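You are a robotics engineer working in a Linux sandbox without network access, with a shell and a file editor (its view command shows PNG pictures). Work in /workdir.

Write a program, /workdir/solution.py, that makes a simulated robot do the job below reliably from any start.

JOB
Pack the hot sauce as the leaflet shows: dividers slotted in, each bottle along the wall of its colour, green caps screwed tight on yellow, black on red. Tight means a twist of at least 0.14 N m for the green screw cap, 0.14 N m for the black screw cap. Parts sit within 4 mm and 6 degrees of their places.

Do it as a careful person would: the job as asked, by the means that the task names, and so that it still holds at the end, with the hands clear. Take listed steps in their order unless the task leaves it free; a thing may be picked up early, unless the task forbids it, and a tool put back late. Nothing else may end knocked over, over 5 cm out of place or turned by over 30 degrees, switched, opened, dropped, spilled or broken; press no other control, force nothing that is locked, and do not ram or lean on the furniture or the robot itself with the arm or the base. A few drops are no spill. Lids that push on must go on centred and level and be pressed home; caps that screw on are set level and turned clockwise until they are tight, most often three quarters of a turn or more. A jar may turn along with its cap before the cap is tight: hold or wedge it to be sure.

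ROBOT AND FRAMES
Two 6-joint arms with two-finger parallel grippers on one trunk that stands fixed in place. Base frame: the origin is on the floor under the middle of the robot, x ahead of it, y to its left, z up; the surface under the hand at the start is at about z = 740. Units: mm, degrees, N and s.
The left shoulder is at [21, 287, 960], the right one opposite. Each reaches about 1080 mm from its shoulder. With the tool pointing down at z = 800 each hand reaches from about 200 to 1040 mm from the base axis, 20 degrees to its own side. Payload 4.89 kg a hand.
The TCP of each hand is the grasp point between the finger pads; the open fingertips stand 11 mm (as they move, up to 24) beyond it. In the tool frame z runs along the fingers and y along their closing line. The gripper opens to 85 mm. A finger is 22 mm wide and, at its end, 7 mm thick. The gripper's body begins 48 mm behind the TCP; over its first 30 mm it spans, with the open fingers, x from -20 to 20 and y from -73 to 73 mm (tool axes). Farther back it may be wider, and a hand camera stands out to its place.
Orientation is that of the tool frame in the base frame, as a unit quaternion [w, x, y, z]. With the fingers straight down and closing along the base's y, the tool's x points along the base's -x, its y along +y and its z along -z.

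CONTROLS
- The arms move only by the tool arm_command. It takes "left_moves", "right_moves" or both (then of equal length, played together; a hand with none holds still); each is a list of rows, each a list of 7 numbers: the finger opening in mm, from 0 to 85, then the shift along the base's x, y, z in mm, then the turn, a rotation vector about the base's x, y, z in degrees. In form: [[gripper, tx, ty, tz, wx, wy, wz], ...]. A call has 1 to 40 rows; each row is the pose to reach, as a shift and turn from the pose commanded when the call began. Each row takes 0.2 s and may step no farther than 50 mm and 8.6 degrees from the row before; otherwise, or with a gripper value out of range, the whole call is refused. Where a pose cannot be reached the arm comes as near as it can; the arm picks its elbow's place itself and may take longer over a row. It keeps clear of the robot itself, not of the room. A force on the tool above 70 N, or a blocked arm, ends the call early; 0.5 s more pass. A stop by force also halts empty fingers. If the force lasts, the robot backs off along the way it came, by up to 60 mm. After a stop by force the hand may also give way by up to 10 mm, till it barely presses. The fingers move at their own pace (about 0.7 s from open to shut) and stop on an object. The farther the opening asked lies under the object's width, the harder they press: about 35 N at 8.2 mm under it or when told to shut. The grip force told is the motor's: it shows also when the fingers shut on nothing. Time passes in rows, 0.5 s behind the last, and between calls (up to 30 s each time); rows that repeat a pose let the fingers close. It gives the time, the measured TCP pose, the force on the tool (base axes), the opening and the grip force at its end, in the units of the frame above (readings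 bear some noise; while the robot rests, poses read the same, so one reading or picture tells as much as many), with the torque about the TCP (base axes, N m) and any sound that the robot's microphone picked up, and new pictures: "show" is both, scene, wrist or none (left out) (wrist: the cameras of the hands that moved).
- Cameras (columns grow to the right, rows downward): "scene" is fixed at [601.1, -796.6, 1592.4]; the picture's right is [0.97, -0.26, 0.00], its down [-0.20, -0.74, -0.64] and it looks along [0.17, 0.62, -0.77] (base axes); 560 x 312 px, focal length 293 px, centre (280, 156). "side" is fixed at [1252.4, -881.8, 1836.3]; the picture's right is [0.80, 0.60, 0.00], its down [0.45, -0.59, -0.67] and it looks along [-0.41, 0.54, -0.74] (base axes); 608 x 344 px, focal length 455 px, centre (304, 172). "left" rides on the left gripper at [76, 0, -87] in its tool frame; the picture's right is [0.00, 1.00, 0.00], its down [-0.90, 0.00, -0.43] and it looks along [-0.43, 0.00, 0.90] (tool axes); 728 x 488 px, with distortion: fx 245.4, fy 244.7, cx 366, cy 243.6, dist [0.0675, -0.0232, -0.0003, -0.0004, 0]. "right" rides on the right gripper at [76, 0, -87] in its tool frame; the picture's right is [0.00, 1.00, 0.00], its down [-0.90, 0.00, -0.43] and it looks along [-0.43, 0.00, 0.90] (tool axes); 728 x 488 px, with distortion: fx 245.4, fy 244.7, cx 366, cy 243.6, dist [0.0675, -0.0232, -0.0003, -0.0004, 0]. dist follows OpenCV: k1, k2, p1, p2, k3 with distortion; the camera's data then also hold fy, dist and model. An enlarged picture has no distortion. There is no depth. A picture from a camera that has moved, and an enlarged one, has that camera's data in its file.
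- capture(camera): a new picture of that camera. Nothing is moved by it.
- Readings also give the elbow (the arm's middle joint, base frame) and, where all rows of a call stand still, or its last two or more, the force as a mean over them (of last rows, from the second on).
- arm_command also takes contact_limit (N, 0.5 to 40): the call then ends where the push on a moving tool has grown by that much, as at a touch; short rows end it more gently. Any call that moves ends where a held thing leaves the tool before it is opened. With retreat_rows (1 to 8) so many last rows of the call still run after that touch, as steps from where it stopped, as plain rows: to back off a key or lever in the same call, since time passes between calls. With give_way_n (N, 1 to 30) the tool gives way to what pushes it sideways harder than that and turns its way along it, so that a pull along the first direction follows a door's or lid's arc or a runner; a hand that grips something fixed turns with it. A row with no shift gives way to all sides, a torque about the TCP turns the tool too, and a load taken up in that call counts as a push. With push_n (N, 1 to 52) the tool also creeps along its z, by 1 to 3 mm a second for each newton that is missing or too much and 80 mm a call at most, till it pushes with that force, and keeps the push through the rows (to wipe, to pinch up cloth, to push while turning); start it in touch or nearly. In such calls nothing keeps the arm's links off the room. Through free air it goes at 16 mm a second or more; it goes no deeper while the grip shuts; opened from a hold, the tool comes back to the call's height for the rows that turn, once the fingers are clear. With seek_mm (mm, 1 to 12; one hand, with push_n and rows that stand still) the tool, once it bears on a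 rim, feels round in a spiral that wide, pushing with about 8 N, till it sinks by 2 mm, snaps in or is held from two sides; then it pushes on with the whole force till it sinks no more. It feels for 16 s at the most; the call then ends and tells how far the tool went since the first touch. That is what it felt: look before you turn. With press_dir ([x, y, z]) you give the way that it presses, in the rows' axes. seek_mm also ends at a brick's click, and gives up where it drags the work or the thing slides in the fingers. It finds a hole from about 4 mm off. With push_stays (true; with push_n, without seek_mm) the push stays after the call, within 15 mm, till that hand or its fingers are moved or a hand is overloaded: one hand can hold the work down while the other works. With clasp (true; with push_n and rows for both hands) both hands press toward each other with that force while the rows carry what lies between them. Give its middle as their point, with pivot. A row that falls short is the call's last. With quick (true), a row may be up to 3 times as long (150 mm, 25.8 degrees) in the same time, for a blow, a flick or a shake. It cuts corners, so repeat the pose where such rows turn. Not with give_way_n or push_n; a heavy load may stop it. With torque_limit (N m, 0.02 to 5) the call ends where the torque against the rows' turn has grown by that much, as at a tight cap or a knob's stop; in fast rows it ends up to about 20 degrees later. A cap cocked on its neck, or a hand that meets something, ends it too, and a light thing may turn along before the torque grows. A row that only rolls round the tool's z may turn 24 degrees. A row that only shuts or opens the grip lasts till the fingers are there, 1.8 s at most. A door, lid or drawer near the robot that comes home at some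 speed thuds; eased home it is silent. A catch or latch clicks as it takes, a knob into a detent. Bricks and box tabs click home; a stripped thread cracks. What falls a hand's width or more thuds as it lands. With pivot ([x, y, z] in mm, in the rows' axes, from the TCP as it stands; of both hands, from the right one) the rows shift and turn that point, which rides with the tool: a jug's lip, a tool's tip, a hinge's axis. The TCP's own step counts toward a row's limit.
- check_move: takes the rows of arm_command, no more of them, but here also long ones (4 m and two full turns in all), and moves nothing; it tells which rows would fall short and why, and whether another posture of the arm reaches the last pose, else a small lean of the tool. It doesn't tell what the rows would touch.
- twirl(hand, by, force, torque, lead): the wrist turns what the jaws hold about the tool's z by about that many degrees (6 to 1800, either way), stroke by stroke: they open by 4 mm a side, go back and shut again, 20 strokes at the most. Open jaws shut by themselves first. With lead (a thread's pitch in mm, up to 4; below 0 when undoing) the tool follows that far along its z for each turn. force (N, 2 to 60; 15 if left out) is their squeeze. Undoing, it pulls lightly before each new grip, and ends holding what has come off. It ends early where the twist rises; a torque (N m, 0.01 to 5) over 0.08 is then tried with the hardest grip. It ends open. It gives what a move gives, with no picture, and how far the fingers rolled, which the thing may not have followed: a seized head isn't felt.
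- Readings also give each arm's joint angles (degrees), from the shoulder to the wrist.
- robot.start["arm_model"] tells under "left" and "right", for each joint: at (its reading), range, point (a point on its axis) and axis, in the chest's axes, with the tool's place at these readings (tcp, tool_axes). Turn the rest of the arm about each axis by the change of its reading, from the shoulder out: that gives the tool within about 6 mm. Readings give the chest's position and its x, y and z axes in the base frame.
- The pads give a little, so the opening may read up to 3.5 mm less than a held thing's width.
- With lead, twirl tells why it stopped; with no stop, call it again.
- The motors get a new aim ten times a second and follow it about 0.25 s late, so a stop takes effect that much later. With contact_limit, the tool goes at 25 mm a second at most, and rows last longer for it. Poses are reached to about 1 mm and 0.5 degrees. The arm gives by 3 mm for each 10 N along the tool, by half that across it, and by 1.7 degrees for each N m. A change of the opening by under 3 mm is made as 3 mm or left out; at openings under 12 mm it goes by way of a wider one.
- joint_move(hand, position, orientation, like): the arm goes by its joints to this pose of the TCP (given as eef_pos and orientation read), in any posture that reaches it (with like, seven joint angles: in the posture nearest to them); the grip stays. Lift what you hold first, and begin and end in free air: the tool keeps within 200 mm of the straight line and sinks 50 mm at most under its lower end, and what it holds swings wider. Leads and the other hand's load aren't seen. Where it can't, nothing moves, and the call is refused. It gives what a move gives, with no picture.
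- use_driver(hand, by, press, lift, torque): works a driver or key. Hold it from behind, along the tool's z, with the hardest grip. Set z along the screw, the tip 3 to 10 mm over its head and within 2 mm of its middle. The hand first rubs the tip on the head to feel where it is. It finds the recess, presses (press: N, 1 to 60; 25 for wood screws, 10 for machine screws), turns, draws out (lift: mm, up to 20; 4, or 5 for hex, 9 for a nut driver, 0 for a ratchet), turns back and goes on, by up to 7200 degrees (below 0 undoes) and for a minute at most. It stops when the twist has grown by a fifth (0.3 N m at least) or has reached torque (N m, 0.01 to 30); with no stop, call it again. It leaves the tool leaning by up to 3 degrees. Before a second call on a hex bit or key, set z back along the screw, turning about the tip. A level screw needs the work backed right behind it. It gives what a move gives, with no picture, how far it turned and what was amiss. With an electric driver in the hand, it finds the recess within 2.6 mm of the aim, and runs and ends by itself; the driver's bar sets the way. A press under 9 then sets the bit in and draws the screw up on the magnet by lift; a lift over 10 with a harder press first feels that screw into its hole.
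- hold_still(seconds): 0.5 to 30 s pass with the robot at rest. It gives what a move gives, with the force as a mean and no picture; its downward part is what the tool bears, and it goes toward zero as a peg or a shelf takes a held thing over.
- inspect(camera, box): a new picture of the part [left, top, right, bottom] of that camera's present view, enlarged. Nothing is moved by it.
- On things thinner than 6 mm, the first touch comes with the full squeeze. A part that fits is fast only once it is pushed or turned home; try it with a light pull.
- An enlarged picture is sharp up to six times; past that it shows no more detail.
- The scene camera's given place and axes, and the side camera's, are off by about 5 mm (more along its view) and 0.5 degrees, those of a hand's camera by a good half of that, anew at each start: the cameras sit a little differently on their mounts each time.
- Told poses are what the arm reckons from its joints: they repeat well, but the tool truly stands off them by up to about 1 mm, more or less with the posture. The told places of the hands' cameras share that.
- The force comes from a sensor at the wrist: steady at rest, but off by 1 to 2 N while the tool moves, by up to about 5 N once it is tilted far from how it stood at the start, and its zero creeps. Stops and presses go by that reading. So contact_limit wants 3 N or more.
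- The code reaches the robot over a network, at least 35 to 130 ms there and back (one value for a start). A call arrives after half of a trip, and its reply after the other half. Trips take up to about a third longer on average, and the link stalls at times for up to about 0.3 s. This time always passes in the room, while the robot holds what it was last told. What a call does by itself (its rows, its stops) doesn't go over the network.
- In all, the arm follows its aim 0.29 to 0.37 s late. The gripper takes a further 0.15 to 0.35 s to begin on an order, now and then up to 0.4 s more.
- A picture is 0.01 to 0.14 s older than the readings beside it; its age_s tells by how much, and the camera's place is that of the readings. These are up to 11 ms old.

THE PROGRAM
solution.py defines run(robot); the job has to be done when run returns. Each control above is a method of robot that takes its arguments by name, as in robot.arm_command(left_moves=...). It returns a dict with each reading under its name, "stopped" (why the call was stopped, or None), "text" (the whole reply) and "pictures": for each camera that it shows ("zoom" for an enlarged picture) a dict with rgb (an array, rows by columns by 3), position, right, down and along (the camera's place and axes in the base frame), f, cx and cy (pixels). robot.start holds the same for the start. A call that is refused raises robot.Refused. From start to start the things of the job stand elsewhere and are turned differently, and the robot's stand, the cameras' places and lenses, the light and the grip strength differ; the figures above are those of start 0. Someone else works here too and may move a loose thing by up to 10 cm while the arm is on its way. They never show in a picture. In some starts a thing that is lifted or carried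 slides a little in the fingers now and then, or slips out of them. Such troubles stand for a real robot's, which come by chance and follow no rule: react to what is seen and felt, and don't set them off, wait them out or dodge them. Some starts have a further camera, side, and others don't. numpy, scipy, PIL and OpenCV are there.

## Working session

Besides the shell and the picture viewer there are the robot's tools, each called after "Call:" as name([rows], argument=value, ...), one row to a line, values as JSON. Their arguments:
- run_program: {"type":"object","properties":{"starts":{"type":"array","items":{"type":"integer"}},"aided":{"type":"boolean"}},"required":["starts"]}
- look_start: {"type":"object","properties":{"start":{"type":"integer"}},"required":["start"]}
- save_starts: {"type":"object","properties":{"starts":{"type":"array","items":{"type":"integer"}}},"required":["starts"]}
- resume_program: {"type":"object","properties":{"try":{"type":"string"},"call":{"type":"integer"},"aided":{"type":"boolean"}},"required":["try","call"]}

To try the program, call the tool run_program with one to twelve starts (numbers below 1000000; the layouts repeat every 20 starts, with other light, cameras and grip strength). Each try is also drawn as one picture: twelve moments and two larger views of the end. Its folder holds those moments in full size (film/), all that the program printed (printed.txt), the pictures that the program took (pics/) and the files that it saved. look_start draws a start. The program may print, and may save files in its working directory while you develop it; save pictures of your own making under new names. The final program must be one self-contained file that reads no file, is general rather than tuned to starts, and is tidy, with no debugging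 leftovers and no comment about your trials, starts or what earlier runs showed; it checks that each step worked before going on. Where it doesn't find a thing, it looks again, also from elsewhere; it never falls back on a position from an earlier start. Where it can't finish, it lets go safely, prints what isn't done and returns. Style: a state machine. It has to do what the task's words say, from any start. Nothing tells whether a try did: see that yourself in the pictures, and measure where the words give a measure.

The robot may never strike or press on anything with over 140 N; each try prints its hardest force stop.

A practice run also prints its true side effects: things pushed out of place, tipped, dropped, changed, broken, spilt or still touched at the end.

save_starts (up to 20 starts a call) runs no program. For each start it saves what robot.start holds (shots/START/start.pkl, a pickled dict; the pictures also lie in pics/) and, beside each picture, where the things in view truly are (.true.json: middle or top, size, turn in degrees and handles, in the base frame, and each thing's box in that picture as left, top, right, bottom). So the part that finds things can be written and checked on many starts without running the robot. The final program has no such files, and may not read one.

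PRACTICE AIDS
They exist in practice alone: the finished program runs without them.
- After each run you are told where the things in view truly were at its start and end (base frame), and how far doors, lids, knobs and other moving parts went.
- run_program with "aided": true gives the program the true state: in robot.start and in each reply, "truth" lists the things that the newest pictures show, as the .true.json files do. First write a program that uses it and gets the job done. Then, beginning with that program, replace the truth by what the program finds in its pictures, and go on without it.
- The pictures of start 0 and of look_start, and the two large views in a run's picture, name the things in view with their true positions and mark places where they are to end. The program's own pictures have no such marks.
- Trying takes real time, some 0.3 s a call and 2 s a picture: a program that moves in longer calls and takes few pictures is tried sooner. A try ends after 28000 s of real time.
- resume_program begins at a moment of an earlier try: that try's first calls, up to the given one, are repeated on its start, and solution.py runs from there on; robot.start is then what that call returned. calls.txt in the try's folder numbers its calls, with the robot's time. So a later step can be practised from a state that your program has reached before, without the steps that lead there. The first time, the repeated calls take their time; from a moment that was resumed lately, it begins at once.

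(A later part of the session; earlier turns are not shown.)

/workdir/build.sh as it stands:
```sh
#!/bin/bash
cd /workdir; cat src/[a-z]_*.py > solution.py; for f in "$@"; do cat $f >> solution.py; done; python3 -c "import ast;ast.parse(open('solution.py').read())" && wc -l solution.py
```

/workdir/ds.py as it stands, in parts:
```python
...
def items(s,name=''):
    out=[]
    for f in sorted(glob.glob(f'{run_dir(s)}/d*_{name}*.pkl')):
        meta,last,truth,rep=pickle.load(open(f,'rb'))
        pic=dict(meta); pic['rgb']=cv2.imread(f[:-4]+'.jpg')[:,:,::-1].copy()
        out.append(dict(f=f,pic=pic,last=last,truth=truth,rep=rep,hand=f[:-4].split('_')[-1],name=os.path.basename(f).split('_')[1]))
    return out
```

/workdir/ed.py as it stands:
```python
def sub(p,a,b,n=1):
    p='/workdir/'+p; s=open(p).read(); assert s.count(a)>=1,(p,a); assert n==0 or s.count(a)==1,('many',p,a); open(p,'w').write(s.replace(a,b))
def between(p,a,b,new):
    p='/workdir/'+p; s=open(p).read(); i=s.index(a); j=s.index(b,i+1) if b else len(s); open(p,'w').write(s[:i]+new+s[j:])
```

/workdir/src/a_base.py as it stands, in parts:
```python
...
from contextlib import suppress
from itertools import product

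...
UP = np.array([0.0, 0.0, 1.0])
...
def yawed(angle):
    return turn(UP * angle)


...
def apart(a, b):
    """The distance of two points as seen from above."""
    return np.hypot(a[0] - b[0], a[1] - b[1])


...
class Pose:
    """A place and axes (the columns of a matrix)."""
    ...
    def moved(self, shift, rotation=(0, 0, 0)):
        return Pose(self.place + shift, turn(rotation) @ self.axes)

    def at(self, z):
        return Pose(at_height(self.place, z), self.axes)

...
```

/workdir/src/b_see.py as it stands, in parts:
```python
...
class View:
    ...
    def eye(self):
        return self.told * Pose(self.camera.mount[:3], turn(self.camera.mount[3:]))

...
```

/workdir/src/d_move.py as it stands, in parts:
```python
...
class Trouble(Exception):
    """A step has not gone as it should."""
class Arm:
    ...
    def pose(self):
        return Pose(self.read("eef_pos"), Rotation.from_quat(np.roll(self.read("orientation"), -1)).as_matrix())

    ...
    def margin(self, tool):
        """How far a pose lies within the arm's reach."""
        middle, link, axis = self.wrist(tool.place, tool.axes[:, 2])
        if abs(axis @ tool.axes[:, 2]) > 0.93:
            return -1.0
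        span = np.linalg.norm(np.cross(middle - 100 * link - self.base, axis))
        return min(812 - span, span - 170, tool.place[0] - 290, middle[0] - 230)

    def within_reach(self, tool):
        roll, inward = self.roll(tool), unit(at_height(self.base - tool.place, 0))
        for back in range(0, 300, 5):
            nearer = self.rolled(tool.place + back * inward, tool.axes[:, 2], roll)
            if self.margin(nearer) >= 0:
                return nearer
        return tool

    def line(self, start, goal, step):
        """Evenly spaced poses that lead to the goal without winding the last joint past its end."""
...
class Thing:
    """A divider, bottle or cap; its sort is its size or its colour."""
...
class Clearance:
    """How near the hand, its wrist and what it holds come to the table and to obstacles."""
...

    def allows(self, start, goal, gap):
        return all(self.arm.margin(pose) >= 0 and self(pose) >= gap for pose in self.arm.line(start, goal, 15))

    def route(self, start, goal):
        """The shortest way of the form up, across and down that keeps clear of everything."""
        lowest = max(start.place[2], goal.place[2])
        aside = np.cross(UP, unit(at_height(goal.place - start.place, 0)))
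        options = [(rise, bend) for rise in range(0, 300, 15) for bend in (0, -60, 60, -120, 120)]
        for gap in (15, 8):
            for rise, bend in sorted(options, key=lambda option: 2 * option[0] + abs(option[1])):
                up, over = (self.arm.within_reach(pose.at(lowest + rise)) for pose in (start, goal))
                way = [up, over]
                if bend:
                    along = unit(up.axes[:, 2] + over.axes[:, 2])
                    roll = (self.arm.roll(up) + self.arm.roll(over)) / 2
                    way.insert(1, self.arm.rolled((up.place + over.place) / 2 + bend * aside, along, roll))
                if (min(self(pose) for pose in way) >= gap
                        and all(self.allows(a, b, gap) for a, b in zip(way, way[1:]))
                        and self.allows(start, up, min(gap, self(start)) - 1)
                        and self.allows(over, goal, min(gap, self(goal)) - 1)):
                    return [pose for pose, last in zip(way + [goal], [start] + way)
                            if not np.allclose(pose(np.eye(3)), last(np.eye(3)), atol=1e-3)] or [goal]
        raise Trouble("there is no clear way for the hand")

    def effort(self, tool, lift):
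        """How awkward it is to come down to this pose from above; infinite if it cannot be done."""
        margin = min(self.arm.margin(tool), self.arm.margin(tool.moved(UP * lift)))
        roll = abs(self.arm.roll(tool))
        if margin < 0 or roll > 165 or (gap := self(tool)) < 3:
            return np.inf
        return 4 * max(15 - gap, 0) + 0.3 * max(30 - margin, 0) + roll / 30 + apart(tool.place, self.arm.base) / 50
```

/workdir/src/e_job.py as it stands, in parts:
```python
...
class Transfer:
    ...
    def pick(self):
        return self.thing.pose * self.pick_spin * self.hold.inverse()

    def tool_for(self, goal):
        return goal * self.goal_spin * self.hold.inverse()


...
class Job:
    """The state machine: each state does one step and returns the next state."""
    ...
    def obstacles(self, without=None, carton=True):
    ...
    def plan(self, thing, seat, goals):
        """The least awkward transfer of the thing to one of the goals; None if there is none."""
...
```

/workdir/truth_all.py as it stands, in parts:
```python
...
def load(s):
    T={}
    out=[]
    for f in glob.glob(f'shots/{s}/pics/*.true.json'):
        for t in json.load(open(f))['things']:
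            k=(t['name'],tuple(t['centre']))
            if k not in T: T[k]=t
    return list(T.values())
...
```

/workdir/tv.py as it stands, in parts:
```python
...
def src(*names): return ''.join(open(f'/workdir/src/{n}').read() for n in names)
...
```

View /workdir/runs/021_start11/film.png

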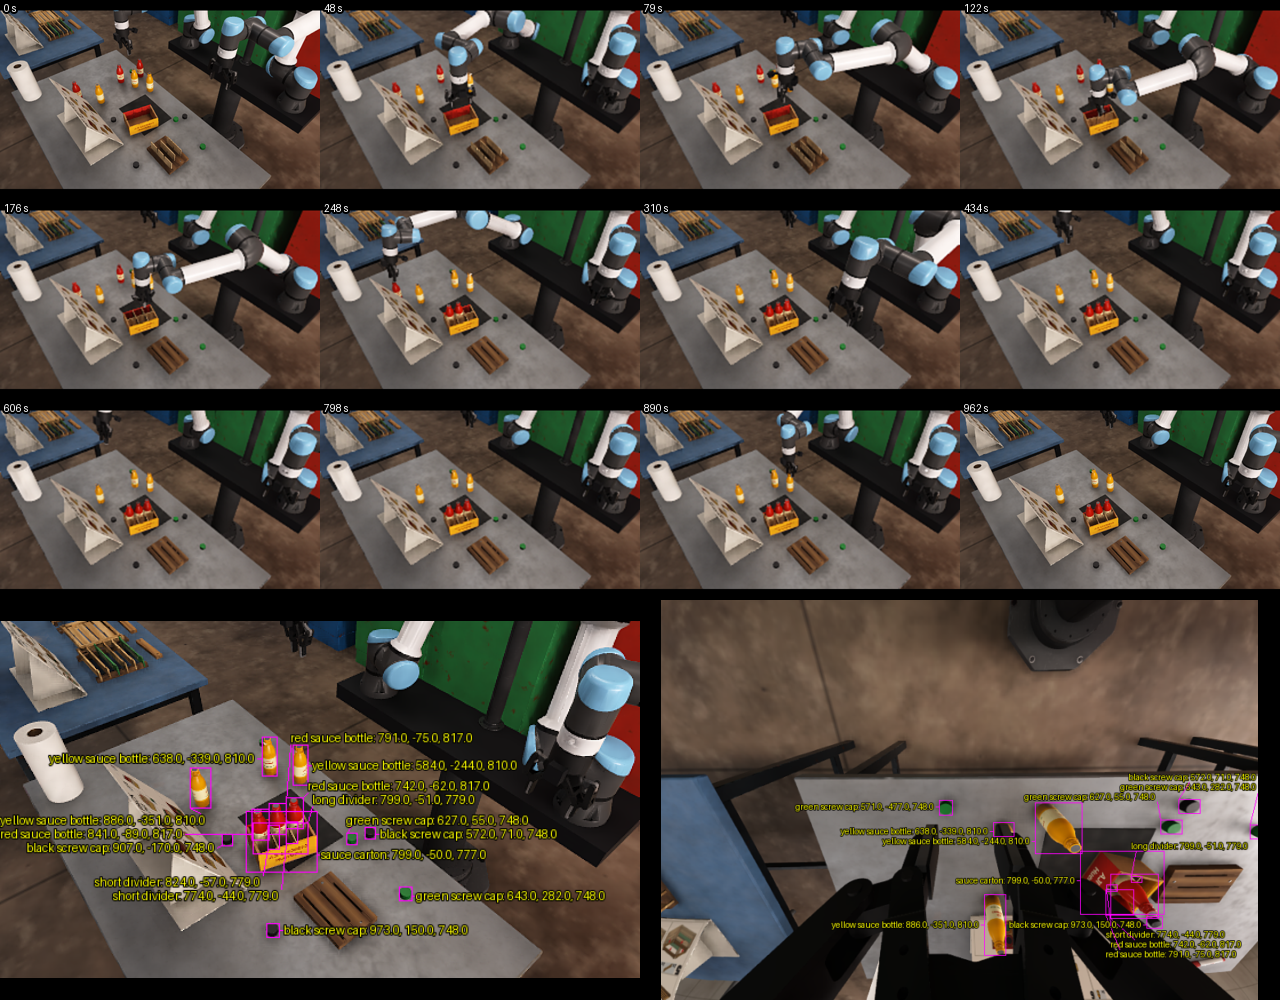

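```bash
cd /workdir && cat > e1.py <<'E'
from ed import *
between('src/d_move.py','    def allows(self','    def effort(self','''    def route(self, start, goal):
        """The shortest way by two via points that keeps clear of everything, with room to spare if it can."""
        arm, chance = self.arm, np.random.default_rng(0)
        ends = [(end.place, self(end) - 1) for end in (start, goal)]
        direct = [start] + arm.line(start, goal, 40)
        above = [end.moved(UP * rise) for rise in range(20, 340, 20) for end in (start, goal)]
        around = [direct[chance.integers(len(direct))].moved(chance.uniform((-150, -150, -10), (150, 150, 150)))
                  for _ in range(120)]

        def fits(pose, gap):
            needed = min(gap, *[least + apart(pose.place, place) / 4 for place, least in ends])
            return arm.margin(pose) >= min(arm.margin(start) - 1, 0) and self(pose) >= needed

        @cache
        def clear(a, b, gap):
            return a is b or all(fits(pose, gap) for pose in arm.line(a, b, 15))

        for gap, vias in product((15, 8) if self.load else (30, 15, 8), (above, above + around)):
            vias = [start, goal] + [via for via in map(arm.within_reach, vias) if fits(via, gap)]
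            distance = cdist(*2 * [[via.place for via in vias]])
            order = (distance[0][:, None] + distance + distance[1]).argsort(None, "stable")
            pairs = ((vias[i], vias[j]) for i, j in zip(*np.unravel_index(order, distance.shape)))
            for a, b in islice(((a, b) for a, b in pairs if clear(start, a, gap) and clear(b, goal, gap)), 100):
                if clear(a, b, gap):
                    return list(dict.fromkeys([start, a, b, goal]))[1:]
        raise Trouble("there is no clear way for the hand")

''')
sub('src/a_base.py','from itertools import product','from functools import cache\nfrom itertools import islice, product')
E
python3 e1.py && cat > t20.py <<'E'
from tv import *
exec(src('d_move.py','e_job.py'))
import pickle
st=pickle.load(open('shots/11/start.pkl','rb'))
for k,v in st['arm_model'].items():
    print(k,[(j.get('at'),j.get('range')) for j in v['joints']] if 'joints' in v else v.keys())
class R: start=st
j=Job(R); j.carton=Pose([799,-50.3,777.1],yawed(164.3))
for s in j.seats[:6]: s.filled=True
j.things=[Thing('bottle','yellow',Pose([637,-340,810])),Thing('bottle','yellow',Pose([887,-353,810]))]
th=Thing('bottle','yellow',Pose([587,-244,810]))
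for k in (6,7,8):
    seat=j.seats[k]; t=j.plan(th,seat,[j.carton*seat.local])
    t0=time.time(); C=Clearance(t.arm,j.obstacles(),22,th,t.hold)
    way=C.route(t.pick.moved(UP*30),t.tool_for(j.carton*seat.local).moved(UP*78))
    print(t.arm.name,t.grip.lean,[w.place.round() for w in way],round(time.time()-t0,2)); seat.filled=True
E
python3 t20.py; python3 --version
```

```text
left dict_keys(['at', 'range', 'point', 'axis', 'slides', 'tcp', 'tool_axes'])
right dict_keys(['at', 'range', 'point', 'axis', 'slides', 'tcp', 'tool_axes'])
right -12 [array([ 584., -244.,  957.]), array([ 852.,  -40., 1092.]), array([852., -40., 972.])] 0.75
right 0 [array([ 587., -244.,  958.]), array([ 793.,  -33., 1093.]), array([806., -26., 973.])] 0.66
right 0 [array([ 587., -244.,  938.]), array([ 757.,  -12., 1093.]), array([757., -12., 973.])] 0.62
Python 3.13.15
```

```bash
cd /workdir && python3 -c "
import pickle
st=pickle.load(open('shots/11/start.pkl','rb'))
for k,v in st['arm_model'].items():
    print(k)
    for n in v: print('  ',n,v[n])
"
python3 - <<'E'
from ed import *
sub('src/d_move.py','''        for gap, vias in product((15, 8) if self.load else (30, 15, 8), (above, above + around)):
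''','''        for gap, vias in ((15, above + around), (8, above + around)) if self.load else (
                (30, above), (15, above + around), (8, above + around)):
''')
E
python3 t20.py && ./build.sh dev_tail.py
```

```text
left
   at [8.87, -0.23, 0.0, 99.57, 99.36, 90.01, 8.88]
   range [[-170.0, 170.0], [-95.0, 112.0], [0.0, 0.0], [2.0, 164.0], [-66.0, 273.0], [-170.0, 170.0], [-175.0, 175.0]]
   point [[60.0, 420.0, 0.0], [38.7, 283.6, 0.0], [38.7, 283.6, 0.0], [57.2, 413.3, 425.0], [439.4, 353.7, 361.4], [419.8, 228.2, 361.4], [518.7, 212.8, 261.5]]
   axis [[0.0, 0.0, -1.0], [0.1542, 0.988, 0.0], [0.0, 0.0, 0.0], [0.1542, 0.988, 0.0], [-0.1542, -0.988, 0.0], [0.988, -0.1542, 0.0004], [-0.0004, -0.0001, 1.0]]
   slides [False, False, False, False, False, False, False]
   tcp [518.7, 212.8, 119.4]
   tool_axes [[-1.0, -0.0001, -0.0004], [-0.0001, 1.0, 0.0001], [0.0004, 0.0001, -1.0]]
right
   at [-9.78, 14.97, 0.0, 93.33, 108.35, 90.12, -9.82]
   range [[-170.0, 170.0], [-95.0, 112.0], [0.0, 0.0], [2.0, 164.0], [-66.0, 273.0], [-170.0, 170.0], [-175.0, 175.0]]
   point [[60.0, -420.0, 0.0], [83.5, -284.0, 0.0], [83.5, -284.0, 0.0], [169.4, -431.8, 410.6], [536.2, -495.0, 287.5], [557.7, -369.8, 287.5], [656.3, -387.1, 187.6]]
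   axis [[0.0, 0.0, 1.0], [0.1699, 0.9855, 0.0], [0.0, 0.0, 0.0], [0.1699, 0.9855, 0.0], [-0.1699, -0.9855, 0.0], [-0.9855, 0.1699, -0.0009], [0.0005, -0.0023, -1.0]]
   slides [False, False, False, False, False, False, False]
   tcp [656.4, -387.4, 45.6]
   tool_axes [[-1.0, -0.0007, -0.0005], [-0.0007, 1.0, -0.0023], [0.0005, -0.0023, -1.0]]
left dict_keys(['at', 'range', 'point', 'axis', 'slides', 'tcp', 'tool_axes'])
right dict_keys(['at', 'range', 'point', 'axis', 'slides', 'tcp', 'tool_axes'])Traceback (most recent call last):
  File "/workdir/t20.py", line 15, in <module>
    way=C.route(t.pick.moved(UP*30),t.tool_for(j.carton*seat.local).moved(UP*78))
  File "<string>", line 223, in route
Trouble: there is no clear way for the hand
```

```bash
cd /workdir && cat > e1.py <<'E'
from ed import *
between('src/d_move.py','    def route(self','    def effort(self','''    def route(self, start, goal):
        """The shortest way up, across or round, and down that keeps clear of everything."""
        arm = self.arm
        ends = [(end.place, self(end) - 1) for end in (start, goal)]
        lowest, least_margin = max(start.place[2], goal.place[2]), min(arm.margin(start) - 1, 0)
        bends = [goal] + [end.moved(radius * yawed(angle)[:, 0]) for end in (start, goal)
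                          for radius in (70, 150) for angle in range(0, 360, 30)]
        options = sorted(product(range(0, 300, 15), bends), key=lambda option: 2 * option[0] + sum(
            apart(option[1].place, end.place) for end in (start, goal)))

        def fits(pose, gap):
            needed = min(gap, *[least + apart(pose.place, place) / 4 for place, least in ends])
            return arm.margin(pose) >= least_margin and self(pose) >= needed

        @cache
        def raised(pose, rise):
            return arm.within_reach(pose.at(lowest + rise))

        @cache
        def clear(a, b, gap):
            return all(fits(pose, gap) for pose in [b] + arm.line(a, b, 15))

        for gap, (rise, bend) in product((15, 8) if self.load else (30, 15, 8), options):
            way = [start, raised(start, rise), raised(bend, rise), raised(goal, rise), goal]
            if all(clear(way[k], way[k + 1], gap) for k in (0, 3, 2, 1)):
                return [pose for last, pose in zip(way, way[1:])
                        if not np.allclose(pose(np.eye(3)), last(np.eye(3)), atol=1e-3)] or [goal]
        raise Trouble("there is no clear way for the hand")

''')
sub('src/a_base.py','import islice, product','import product')
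E
python3 e1.py; sed -i '/arm_model/,+1d' t20.py; python3 t20.py && ./build.sh dev_tail.py
```

```text
right -12 [array([ 584., -244., 1062.]), array([ 852.,  -40., 1062.]), array([852., -40., 972.])] 1.52
right 0 [array([ 587., -244.,  988.]), array([676.,  49., 988.]), array([806., -26., 988.]), array([806., -26., 973.])] 1.33
right 0 [array([ 587., -244.,  988.]), array([696.,  23., 988.]), array([757., -12., 988.]), array([757., -12., 973.])] 0.64
1349 solution.py
```

Call:
run_program(starts=[11,12,13,14,15,16,17,18,19], aided=true)

```text
start 11: the program ran to its end; ended at 979 s after 526 calls; force stops 0; side effects: none; picture: runs/022_start11/film.png
truly, at the start (base frame, mm): sauce carton middle [799.0, -50.0, 777.0], turned 164.0 degrees; long divider middle [857.0, 200.0, 776.0], turned -90.0 degrees; short divider middle [815.0, 200.0, 776.0], turned -90.0 degrees; short divider middle [773.0, 200.0, 776.0], turned -90.0 degrees; yellow sauce bottle middle [638.0, -339.0, 810.0], turned 137.0 degrees; yellow sauce bottle middle [586.0, -243.0, 810.0], turned 34.0 degrees; yellow sauce bottle middle [886.0, -351.0, 810.0], turned -113.0 degrees; red sauce bottle middle [982.0, -459.0, 810.0], turned 179.0 degrees; red sauce bottle middle [685.0, -437.0, 810.0], turned 167.0 degrees; red sauce bottle middle [548.0, -403.0, 810.0], turned 127.0 degrees; green screw cap middle [627.0, 55.0, 748.0], turned -88.0 degrees; green screw cap middle [571.0, -477.0, 748.0], turned 112.0 degrees; green screw cap middle [643.0, 282.0, 748.0], turned -108.0 degrees; black screw cap middle [572.0, 71.0, 748.0], turned -91.0 degrees; black screw cap middle [907.0, -170.0, 748.0], turned 174.0 degrees; black screw cap middle [973.0, 150.0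, 748.0], turned 160.0 degrees
truly, at the end (base frame, mm): sauce carton middle [800.0, -51.0, 777.0], turned 164.0 degrees; long divider middle [800.0, -50.0, 779.0], turned -16.0 degrees; short divider middle [824.0, -57.0, 779.0], turned -106.0 degrees; short divider middle [776.0, -43.0, 779.0], turned -106.0 degrees; yellow sauce bottle middle [807.0, -26.0, 817.0], turned 151.0 degrees; yellow sauce bottle middle [856.0, -40.0, 817.0], turned 48.0 degrees; yellow sauce bottle middle [758.0, -13.0, 817.0], turned -99.0 degrees; red sauce bottle middle [746.0, -63.0, 817.0], turned 158.0 degrees; red sauce bottle middle [840.0, -89.0, 817.0], turned 165.0 degrees; red sauce bottle middle [794.0, -75.0, 817.0], turned 139.0 degrees; green screw cap middle [627.0, 55.0, 748.0], turned -88.0 degrees; green screw cap middle [571.0, -477.0, 748.0], turned 112.0 degrees; green screw cap middle [643.0, 282.0, 748.0], turned -108.0 degrees; black screw cap middle [840.0, -89.0, 882.0], turned -153.0 degrees; black screw cap middle [746.0, -63.0, 882.0], turned 150.0 degrees; black screw cap middle [794.0, -75.0, 882.0], turned 167.0 degrees
Trouble: the black cap is not where it was
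Trouble: no green cap is within reach
Trouble: no green cap is within reach
Trouble: no green cap is within reach
Trouble: no green cap is within reach
Trouble: no green cap is within reach
Trouble: no green cap is within reach
Trouble: no green cap is within reach
Trouble: no green cap is within reach
Trouble: no green cap is within reach
Trouble: no green cap is within reach
Trouble: no green cap is within reach
Trouble: no green cap is within reach
Not done: green cap, green cap, green cap (no green cap is within reach).

start 12: the program ran to its end; ended at 806 s after 407 calls; force stops 0; side effects: none; picture: runs/022_start12/film.png
truly, at the start (base frame, mm): sauce carton middle [620.0, 47.0, 777.0], turned -92.0 degrees; long divider middle [707.0, 350.0, 776.0], turned -90.0 degrees; short divider middle [665.0, 350.0, 776.0], turned -90.0 degrees; short divider middle [623.0, 350.0, 776.0], turned -90.0 degrees; yellow sauce bottle middle [750.0, 138.0, 810.0], turned -65.0 degrees; yellow sauce bottle middle [431.0, -255.0, 810.0], turned 111.0 degrees; yellow sauce bottle middle [621.0, -415.0, 810.0], turned -45.0 degrees; red sauce bottle middle [564.0, -309.0, 810.0], turned -173.0 degrees; red sauce bottle middle [469.0, -164.0, 810.0], turned 147.0 degrees; red sauce bottle middle [685.0, -296.0, 810.0], turned 133.0 degrees; green screw cap middle [740.0, -14.0, 748.0], turned -32.0 degrees; green screw cap middle [636.0, -186.0, 748.0], turned 5.0 degrees; green screw cap middle [444.0, 399.0, 748.0], turned -66.0 degrees; black screw cap middle [476.0, 256.0, 748.0], turned -28.0 degrees; black screw cap middle [443.0, 42.0, 748.0], turned 6.0 degrees; black screw cap middle [797.0, 396.0, 748.0], turned 34.0 degrees
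truly, at the end (base frame, mm): sauce carton middle [622.0, 50.0, 777.0], turned -93.0 degrees; long divider middle [623.0, 50.0, 779.0], turned 87.0 degrees; short divider middle [624.0, 75.0, 779.0], turned 177.0 degrees; short divider middle [621.0, 25.0, 779.0], turned 177.0 degrees; yellow sauce bottle middle [595.0, 2.0, 817.0], turned -130.0 degrees; yellow sauce bottle middle [601.0, 101.0, 817.0], turned 133.0 degrees; yellow sauce bottle middle [595.0, 53.0, 817.0], turned -31.0 degrees; red sauce bottle middle [644.0, -1.0, 817.0], turned -163.0 degrees; red sauce bottle middle [652.0, 98.0, 817.0], turned 148.0 degrees; red sauce bottle middle [647.0, 49.0, 817.0], turned 128.0 degrees; green screw cap middle [601.0, 101.0, 882.0], turned 96.0 degrees; green screw cap middle [595.0, 53.0, 882.0], turned -22.0 degrees; green screw cap middle [595.0, 2.0, 882.0], turned -159.0 degrees; black screw cap middle [644.0, -1.0, 882.0], turned -81.0 degrees; black screw cap middle [652.0, 98.0, 882.0], turned -4.0 degrees; black screw cap middle [647.0, 49.0, 882.0], turned -41.0 degrees
Trouble: the part slipped out of the fingers
The hot sauce is packed.

start 13: the program ran to its end; ended at 649 s after 377 calls; force stops 0; side effects: none; picture: runs/022_start13/film.png
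truly, at the start (base frame, mm): sauce carton middle [696.0, -88.0, 777.0], turned -35.0 degrees; long divider middle [807.0, 200.0, 776.0], turned -90.0 degrees; short divider middle [765.0, 200.0, 776.0], turned -90.0 degrees; short divider middle [723.0, 200.0, 776.0], turned -90.0 degrees; yellow sauce bottle middle [604.0, -408.0, 810.0], turned 105.0 degrees; yellow sauce bottle middle [760.0, -457.0, 810.0], turned -114.0 degrees; yellow sauce bottle middle [676.0, -310.0, 810.0], turned 106.0 degrees; red sauce bottle middle [890.0, -537.0, 810.0], turned -98.0 degrees; red sauce bottle middle [676.0, -492.0, 810.0], turned -82.0 degrees; red sauce bottle middle [842.0, -237.0, 810.0], turned 122.0 degrees; green screw cap middle [507.0, 24.0, 748.0], turned 81.0 degrees; green screw cap middle [515.0, -90.0, 748.0], turned 118.0 degrees; green screw cap middle [576.0, 330.0, 748.0], turned -177.0 degrees; black screw cap middle [843.0, -58.0, 748.0], turned -157.0 degrees; black screw cap middle [751.0, -293.0, 748.0], turned 90.0 degrees; black screw cap middle [488.0, 185.0, 748.0], turned -108.0 degrees
truly, at the end (base frame, mm): sauce carton middle [696.0, -88.0, 777.0], turned -35.0 degrees; long divider middle [697.0, -88.0, 779.0], turned -35.0 degrees; short divider middle [675.0, -73.0, 779.0], turned 54.0 degrees; short divider middle [718.0, -102.0, 779.0], turned 55.0 degrees; yellow sauce bottle middle [604.0, -408.0, 810.0], turned 105.0 degrees; yellow sauce bottle middle [760.0, -457.0, 810.0], turned -114.0 degrees; yellow sauce bottle middle [676.0, -310.0, 810.0], turned 106.0 degrees; red sauce bottle middle [936.0, -347.0, 763.0], turned -69.0 degrees; red sauce bottle middle [711.0, -67.0, 817.0], turned -42.0 degrees; red sauce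 bottle middle [669.0, -37.0, 817.0], turned 147.0 degrees; green screw cap middle [507.0, 24.0, 748.0], turned 81.0 degrees; green screw cap middle [515.0, -90.0, 748.0], turned 118.0 degrees; green screw cap middle [576.0, 330.0, 748.0], turned -177.0 degrees; black screw cap middle [843.0, -58.0, 748.0], turned -157.0 degrees; black screw cap middle [751.0, -293.0, 748.0], turned 90.0 degrees; black screw cap middle [488.0, 185.0, 748.0], turned -108.0 degrees
Trouble: the part slipped out of the fingers
Trouble: the part slipped out of the fingers
Trouble: no red bottle is within reach
Trouble: no red bottle is within reach
Trouble: no red bottle is within reach
Trouble: no red bottle is within reach
Trouble: no red bottle is within reach
Trouble: no red bottle is within reach
Trouble: no red bottle is within reach
Trouble: no red bottle is within reach
Trouble: no red bottle is within reach
Trouble: no red bottle is within reach
Trouble: no red bottle is within reach
Not done: red bottle, yellow bottle, yellow bottle, yellow bottle, black cap, black cap, black cap, green cap, green cap, green cap (no red bottle is within reach).

start 14: the program ran to its end; ended at 718 s after 374 calls; force stops 0; side effects: none; picture: runs/022_start14/film.png
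truly, at the start (base frame, mm): sauce carton middle [697.0, 62.0, 777.0], turned 110.0 degrees; long divider middle [757.0, 350.0, 776.0], turned -90.0 degrees; short divider middle [715.0, 350.0, 776.0], turned -90.0 degrees; short divider middle [673.0, 350.0, 776.0], turned -90.0 degrees; yellow sauce bottle middle [774.0, -309.0, 810.0], turned -12.0 degrees; yellow sauce bottle middle [603.0, -247.0, 810.0], turned 34.0 degrees; yellow sauce bottle middle [565.0, -162.0, 810.0], turned -34.0 degrees; red sauce bottle middle [534.0, -453.0, 810.0], turned -178.0 degrees; red sauce bottle middle [647.0, -345.0, 810.0], turned -55.0 degrees; red sauce bottle middle [870.0, -391.0, 810.0], turned 20.0 degrees; green screw cap middle [451.0, -2.0, 748.0], turned 142.0 degrees; green screw cap middle [633.0, -476.0, 748.0], turned -21.0 degrees; green screw cap middle [567.0, 257.0, 748.0], turned -1.0 degrees; black screw cap middle [476.0, 459.0, 748.0], turned -147.0 degrees; black screw cap middle [726.0, -127.0, 748.0], turned 72.0 degrees; black screw cap middle [573.0, 342.0, 748.0], turned -155.0 degrees
truly, at the end (base frame, mm): sauce carton middle [697.0, 60.0, 777.0], turned 110.0 degrees; long divider middle [697.0, 59.0, 779.0], turned 110.0 degrees; short divider middle [706.0, 36.0, 779.0], turned -160.0 degrees; short divider middle [688.0, 84.0, 779.0], turned -160.0 degrees; yellow sauce bottle middle [736.0, 21.0, 817.0], turned -9.0 degrees; yellow sauce bottle middle [722.0, 67.0, 817.0], turned 39.0 degrees; yellow sauce bottle middle [705.0, 115.0, 817.0], turned -32.0 degrees; red sauce bottle middle [689.0, 4.0, 817.0], turned -155.0 degrees; red sauce bottle middle [657.0, 98.0, 817.0], turned -47.0 degrees; red sauce bottle middle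 [673.0, 50.0, 817.0], turned 25.0 degrees; green screw cap middle [722.0, 67.0, 882.0], turned 128.0 degrees; green screw cap middle [705.0, 115.0, 882.0], turned -5.0 degrees; green screw cap middle [736.0, 21.0, 882.0], turned -49.0 degrees; black screw cap middle [673.0, 50.0, 882.0], turned 140.0 degrees; black screw cap middle [658.0, 98.0, 882.0], turned 50.0 degrees; black screw cap middle [689.0, 4.0, 882.0], turned 161.0 degrees
The hot sauce is packed.

start 15: the program ran to its end; ended at 790 s after 406 calls; force stops 0; side effects: none; picture: runs/022_start15/film.png
truly, at the start (base frame, mm): sauce carton middle [600.0, 10.0, 777.0], turned 158.0 degrees; long divider middle [707.0, 350.0, 776.0], turned -90.0 degrees; short divider middle [665.0, 350.0, 776.0], turned -90.0 degrees; short divider middle [623.0, 350.0, 776.0], turned -90.0 degrees; yellow sauce bottle middle [703.0, -182.0, 810.0], turned -178.0 degrees; yellow sauce bottle middle [616.0, -180.0, 810.0], turned 150.0 degrees; yellow sauce bottle middle [749.0, -83.0, 810.0], turned 34.0 degrees; red sauce bottle middle [477.0, -139.0, 810.0], turned 173.0 degrees; red sauce bottle middle [400.0, -65.0, 810.0], turned -88.0 degrees; red sauce bottle middle [667.0, -305.0, 810.0], turned 167.0 degrees; green screw cap middle [600.0, 204.0, 748.0], turned -72.0 degrees; green screw cap middle [566.0, -393.0, 748.0], turned -111.0 degrees; green screw cap middle [427.0, 186.0, 748.0], turned 25.0 degrees; black screw cap middle [754.0, 189.0, 748.0], turned 143.0 degrees; black screw cap middle [528.0, -226.0, 748.0], turned 103.0 degrees; black screw cap middle [429.0, 73.0, 748.0], turned -56.0 degrees
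truly, at the end (base frame, mm): sauce carton middle [602.0, 10.0, 777.0], turned 157.0 degrees; long divider middle [603.0, 10.0, 779.0], turned 157.0 degrees; short divider middle [579.0, 20.0, 779.0], turned 67.0 degrees; short divider middle [626.0, 0.0, 779.0], turned 67.0 degrees; yellow sauce bottle middle [660.0, 13.0, 817.0], turned 166.0 degrees; yellow sauce bottle middle [613.0, 34.0, 817.0], turned 138.0 degrees; yellow sauce bottle middle [567.0, 54.0, 817.0], turned 33.0 degrees; red sauce bottle middle [639.0, -34.0, 817.0], turned 151.0 degrees; red sauce bottle middle [594.0, -12.0, 817.0], turned -104.0 degrees; red sauce bottle middle [546.0, 7.0, 817.0], turned 170.0 degrees; green screw cap middle [660.0, 13.0, 882.0], turned -72.0 degrees; green screw cap middle [567.0, 54.0, 882.0], turned -95.0 degrees; green screw cap middle [613.0, 34.0, 882.0], turned -13.0 degrees; black screw cap middle [546.0, 7.0, 882.0], turned 103.0 degrees; black screw cap middle [594.0, -12.0, 882.0], turned 111.0 degrees; black screw cap middle [639.0, -34.0, 882.0], turned -96.0 degrees
Trouble: the part slipped out of the fingers
The hot sauce is packed.

start 16: the program ran to its end; ended at 746 s after 383 calls; force stops 0; side effects: none; picture: runs/022_start16/film.png
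truly, at the start (base frame, mm): sauce carton middle [661.0, 12.0, 776.0], turned -168.0 degrees; long divider middle [657.0, 250.0, 776.0], turned -90.0 degrees; short divider middle [615.0, 250.0, 776.0], turned -90.0 degrees; short divider middle [573.0, 250.0, 776.0], turned -90.0 degrees; yellow sauce bottle middle [649.0, -366.0, 810.0], turned -110.0 degrees; yellow sauce bottle middle [382.0, -418.0, 810.0], turned -112.0 degrees; yellow sauce bottle middle [690.0, -246.0, 810.0], turned -96.0 degrees; red sauce bottle middle [379.0, -59.0, 810.0], turned -99.0 degrees; red sauce bottle middle [456.0, -235.0, 810.0], turned 70.0 degrees; red sauce bottle middle [609.0, -497.0, 810.0], turned 150.0 degrees; green screw cap middle [372.0, 106.0, 748.0], turned 149.0 degrees; green screw cap middle [423.0, -340.0, 748.0], turned 87.0 degrees; green screw cap middle [328.0, 6.0, 748.0], turned 128.0 degrees; black screw cap middle [498.0, 142.0, 748.0], turned 129.0 degrees; black screw cap middle [544.0, -244.0, 748.0], turned 81.0 degrees; black screw cap middle [654.0, 126.0, 748.0], turned 174.0 degrees
truly, at the end (base frame, mm): sauce carton middle [669.0, 16.0, 776.0], turned -171.0 degrees; long divider middle [670.0, 15.0, 778.0], turned 9.0 degrees; short divider middle [645.0, 11.0, 779.0], turned -81.0 degrees; short divider middle [695.0, 19.0, 777.0], turned -81.0 degrees; yellow sauce bottle middle [668.0, 42.0, 816.0], turned -87.0 degrees; yellow sauce bottle middle [618.0, 32.0, 817.0], turned -74.0 degrees; yellow sauce bottle middle [716.0, 47.0, 815.0], turned -75.0 degrees; red sauce bottle middle [724.0, -2.0, 815.0], turned -109.0 degrees; red sauce bottle middle [675.0, -9.0, 816.0], turned 82.0 degrees; red sauce bottle middle [625.0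, -17.0, 817.0], turned 168.0 degrees; green screw cap middle [717.0, 47.0, 880.0], turned 141.0 degrees; green screw cap middle [619.0, 32.0, 882.0], turned 107.0 degrees; green screw cap middle [670.0, 42.0, 881.0], turned 123.0 degrees; black screw cap middle [725.0, -2.0, 880.0], turned 98.0 degrees; black screw cap middle [676.0, -9.0, 881.0], turned 83.0 degrees; black screw cap middle [627.0, -17.0, 882.0], turned -162.0 degrees
The hot sauce is packed.

start 17: the program ran to its end; ended at 757 s after 429 calls; force stops 0; side effects: none; picture: runs/022_start17/film.png
truly, at the start (base frame, mm): sauce carton middle [731.0, -30.0, 777.0], turned 116.0 degrees; long divider middle [807.0, 250.0, 776.0], turned -90.0 degrees; short divider middle [765.0, 250.0, 776.0], turned -90.0 degrees; short divider middle [723.0, 250.0, 776.0], turned -90.0 degrees; yellow sauce bottle middle [720.0, -238.0, 810.0], turned 60.0 degrees; yellow sauce bottle middle [510.0, -531.0, 810.0], turned 60.0 degrees; yellow sauce bottle middle [507.0, -29.0, 810.0], turned -100.0 degrees; red sauce bottle middle [662.0, -309.0, 810.0], turned 175.0 degrees; red sauce bottle middle [526.0, -302.0, 810.0], turned -108.0 degrees; red sauce bottle middle [602.0, -445.0, 810.0], turned 174.0 degrees; green screw cap middle [577.0, 154.0, 748.0], turned -1.0 degrees; green screw cap middle [552.0, -205.0, 748.0], turned -140.0 degrees; green screw cap middle [596.0, 250.0, 748.0], turned -3.0 degrees; black screw cap middle [525.0, 356.0, 748.0], turned -16.0 degrees; black screw cap middle [875.0, -488.0, 748.0], turned -108.0 degrees; black screw cap middle [510.0, 145.0, 748.0], turned 5.0 degrees
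truly, at the end (base frame, mm): sauce carton middle [730.0, -30.0, 777.0], turned 116.0 degrees; long divider middle [730.0, -30.0, 779.0], turned -64.0 degrees; short divider middle [719.0, -7.0, 779.0], turned 26.0 degrees; short divider middle [741.0, -53.0, 779.0], turned 26.0 degrees; yellow sauce bottle middle [730.0, 26.0, 817.0], turned 85.0 degrees; yellow sauce bottle middle [534.0, -442.0, 763.0], turned -15.0 degrees; yellow sauce bottle middle [776.0, -65.0, 817.0], turned -117.0 degrees; red sauce bottle middle [685.0, 5.0, 817.0], turned -162.0 degrees; red sauce bottle middle [707.0, -40.0, 817.0], turned -79.0 degrees; red sauce bottle middle [730.0, -88.0, 817.0], turned -160.0 degrees; green screw cap middle [577.0, 154.0, 748.0], turned -1.0 degrees; green screw cap middle [552.0, -205.0, 748.0], turned -140.0 degrees; green screw cap middle [596.0, 250.0, 748.0], turned -3.0 degrees; black screw cap middle [525.0, 356.0, 748.0], turned -16.0 degrees; black screw cap middle [875.0, -488.0, 748.0], turned -108.0 degrees; black screw cap middle [510.0, 145.0, 748.0], turned 5.0 degrees
Trouble: the part slipped out of the fingers
Trouble: the part slipped out of the fingers
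Trouble: the part slipped out of the fingers
Trouble: no yellow bottle is within reach
Trouble: no yellow bottle is within reach
Trouble: no yellow bottle is within reach
Trouble: no yellow bottle is within reach
Trouble: no yellow bottle is within reach
Trouble: no yellow bottle is within reach
Trouble: no yellow bottle is within reach
Trouble: no yellow bottle is within reach
Trouble: no yellow bottle is within reach
Trouble: no yellow bottle is within reach
Not done: yellow bottle, black cap, black cap, black cap, green cap, green cap, green cap (no yellow bottle is within reach).

start 18: the program ran to its end; ended at 712 s after 418 calls; force stops 0; side effects: none; picture: runs/022_start18/film.png
truly, at the start (base frame, mm): sauce carton middle [630.0, -23.0, 777.0], turned 56.0 degrees; long divider middle [707.0, 300.0, 776.0], turned -90.0 degrees; short divider middle [665.0, 300.0, 776.0], turned -90.0 degrees; short divider middle [623.0, 300.0, 776.0], turned -90.0 degrees; yellow sauce bottle middle [625.0, -208.0, 810.0], turned -93.0 degrees; yellow sauce bottle middle [433.0, -88.0, 810.0], turned -157.0 degrees; yellow sauce bottle middle [565.0, -329.0, 810.0], turned 8.0 degrees; red sauce bottle middle [537.0, -207.0, 810.0], turned 66.0 degrees; red sauce bottle middle [421.0, 36.0, 810.0], turned -124.0 degrees; red sauce bottle middle [649.0, -446.0, 810.0], turned -11.0 degrees; green screw cap middle [436.0, 131.0, 748.0], turned -84.0 degrees; green screw cap middle [744.0, -262.0, 748.0], turned 89.0 degrees; green screw cap middle [574.0, 202.0, 748.0], turned -69.0 degrees; black screw cap middle [501.0, 213.0, 748.0], turned 121.0 degrees; black screw cap middle [408.0, -260.0, 748.0], turned 92.0 degrees; black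 screw cap middle [693.0, 164.0, 748.0], turned 37.0 degrees
truly, at the end (base frame, mm): sauce carton middle [630.0, -23.0, 777.0], turned 57.0 degrees; long divider middle [630.0, -23.0, 779.0], turned -123.0 degrees; short divider middle [644.0, -2.0, 779.0], turned 147.0 degrees; short divider middle [616.0, -45.0, 779.0], turned 147.0 degrees; yellow sauce bottle middle [679.0, 5.0, 817.0], turned -81.0 degrees; yellow sauce bottle middle [651.0, -37.0, 817.0], turned -160.0 degrees; yellow sauce bottle middle [379.0, -200.0, 762.0], turned -158.0 degrees; red sauce bottle middle [637.0, 33.0, 817.0], turned 77.0 degrees; red sauce bottle middle [608.0, -8.0, 817.0], turned -131.0 degrees; red sauce bottle middle [580.0, -51.0, 817.0], turned 29.0 degrees; green screw cap middle [436.0, 131.0, 748.0], turned -84.0 degrees; green screw cap middle [744.0, -262.0, 748.0], turned 89.0 degrees; green screw cap middle [574.0, 202.0, 748.0], turned -69.0 degrees; black screw cap middle [501.0, 213.0, 748.0], turned 121.0 degrees; black screw cap middle [375.0, -282.0, 748.0], turned 104.0 degrees; black screw cap middle [693.0, 164.0, 748.0], turned 37.0 degrees
Trouble: the part slipped out of the fingers
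Trouble: the part slipped out of the fingers
Trouble: no yellow bottle is within reach
Trouble: no yellow bottle is within reach
Trouble: no yellow bottle is within reach
Trouble: no yellow bottle is within reach
Trouble: no yellow bottle is within reach
Trouble: no yellow bottle is within reach
Trouble: no yellow bottle is within reach
Trouble: no yellow bottle is within reach
Trouble: no yellow bottle is within reach
Trouble: no yellow bottle is within reach
Trouble: no yellow bottle is within reach
Not done: yellow bottle, black cap, black cap, black cap, green cap, green cap, green cap (no yellow bottle is within reach).

start 19: the program ran to its end; ended at 739 s after 372 calls; force stops 0; side effects: none; picture: runs/022_start19/film.png
truly, at the start (base frame, mm): sauce carton middle [607.0, 10.0, 777.0], turned 100.0 degrees; long divider middle [757.0, 300.0, 776.0], turned -90.0 degrees; short divider middle [715.0, 300.0, 776.0], turned -90.0 degrees; short divider middle [673.0, 300.0, 776.0], turned -90.0 degrees; yellow sauce bottle middle [750.0, -263.0, 810.0], turned 35.0 degrees; yellow sauce bottle middle [472.0, -302.0, 810.0], turned 90.0 degrees; yellow sauce bottle middle [754.0, -186.0, 810.0], turned 167.0 degrees; red sauce bottle middle [800.0, -49.0, 810.0], turned 6.0 degrees; red sauce bottle middle [530.0, -468.0, 810.0], turned -43.0 degrees; red sauce bottle middle [616.0, -183.0, 810.0], turned -6.0 degrees; green screw cap middle [831.0, 339.0, 748.0], turned 54.0 degrees; green screw cap middle [675.0, -254.0, 748.0], turned 136.0 degrees; green screw cap middle [530.0, 223.0, 748.0], turned 72.0 degrees; black screw cap middle [586.0, 266.0, 748.0], turned -125.0 degrees; black screw cap middle [764.0, -119.0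, 748.0], turned -46.0 degrees; black screw cap middle [509.0, 362.0, 748.0], turned 2.0 degrees
truly, at the end (base frame, mm): sauce carton middle [609.0, 9.0, 777.0], turned 99.0 degrees; long divider middle [608.0, 8.0, 779.0], turned 99.0 degrees; short divider middle [604.0, 33.0, 779.0], turned -170.0 degrees; short divider middle [613.0, -16.0, 779.0], turned -171.0 degrees; yellow sauce bottle middle [635.0, 12.0, 817.0], turned 47.0 degrees; yellow sauce bottle middle [640.0, -37.0, 817.0], turned 91.0 degrees; yellow sauce bottle middle [625.0, 61.0, 817.0], turned 166.0 degrees; red sauce bottle middle [582.0, 4.0, 817.0], turned 0.0 degrees; red sauce bottle middle [590.0, -45.0, 817.0], turned -34.0 degrees; red sauce bottle middle [575.0, 53.0, 817.0], turned -21.0 degrees; green screw cap middle [635.0, 12.0, 882.0], turned 7.0 degrees; green screw cap middle [625.0, 61.0, 882.0], turned 143.0 degrees; green screw cap middle [640.0, -37.0, 882.0], turned 24.0 degrees; black screw cap middle [590.0, -45.0, 882.0], turned 168.0 degrees; black screw cap middle [575.0, 53.0, 882.0], turned -66.0 degrees; black screw cap middle [582.0, 4.0, 882.0], turned -65.0 degrees
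The hot sauce is packed.
```

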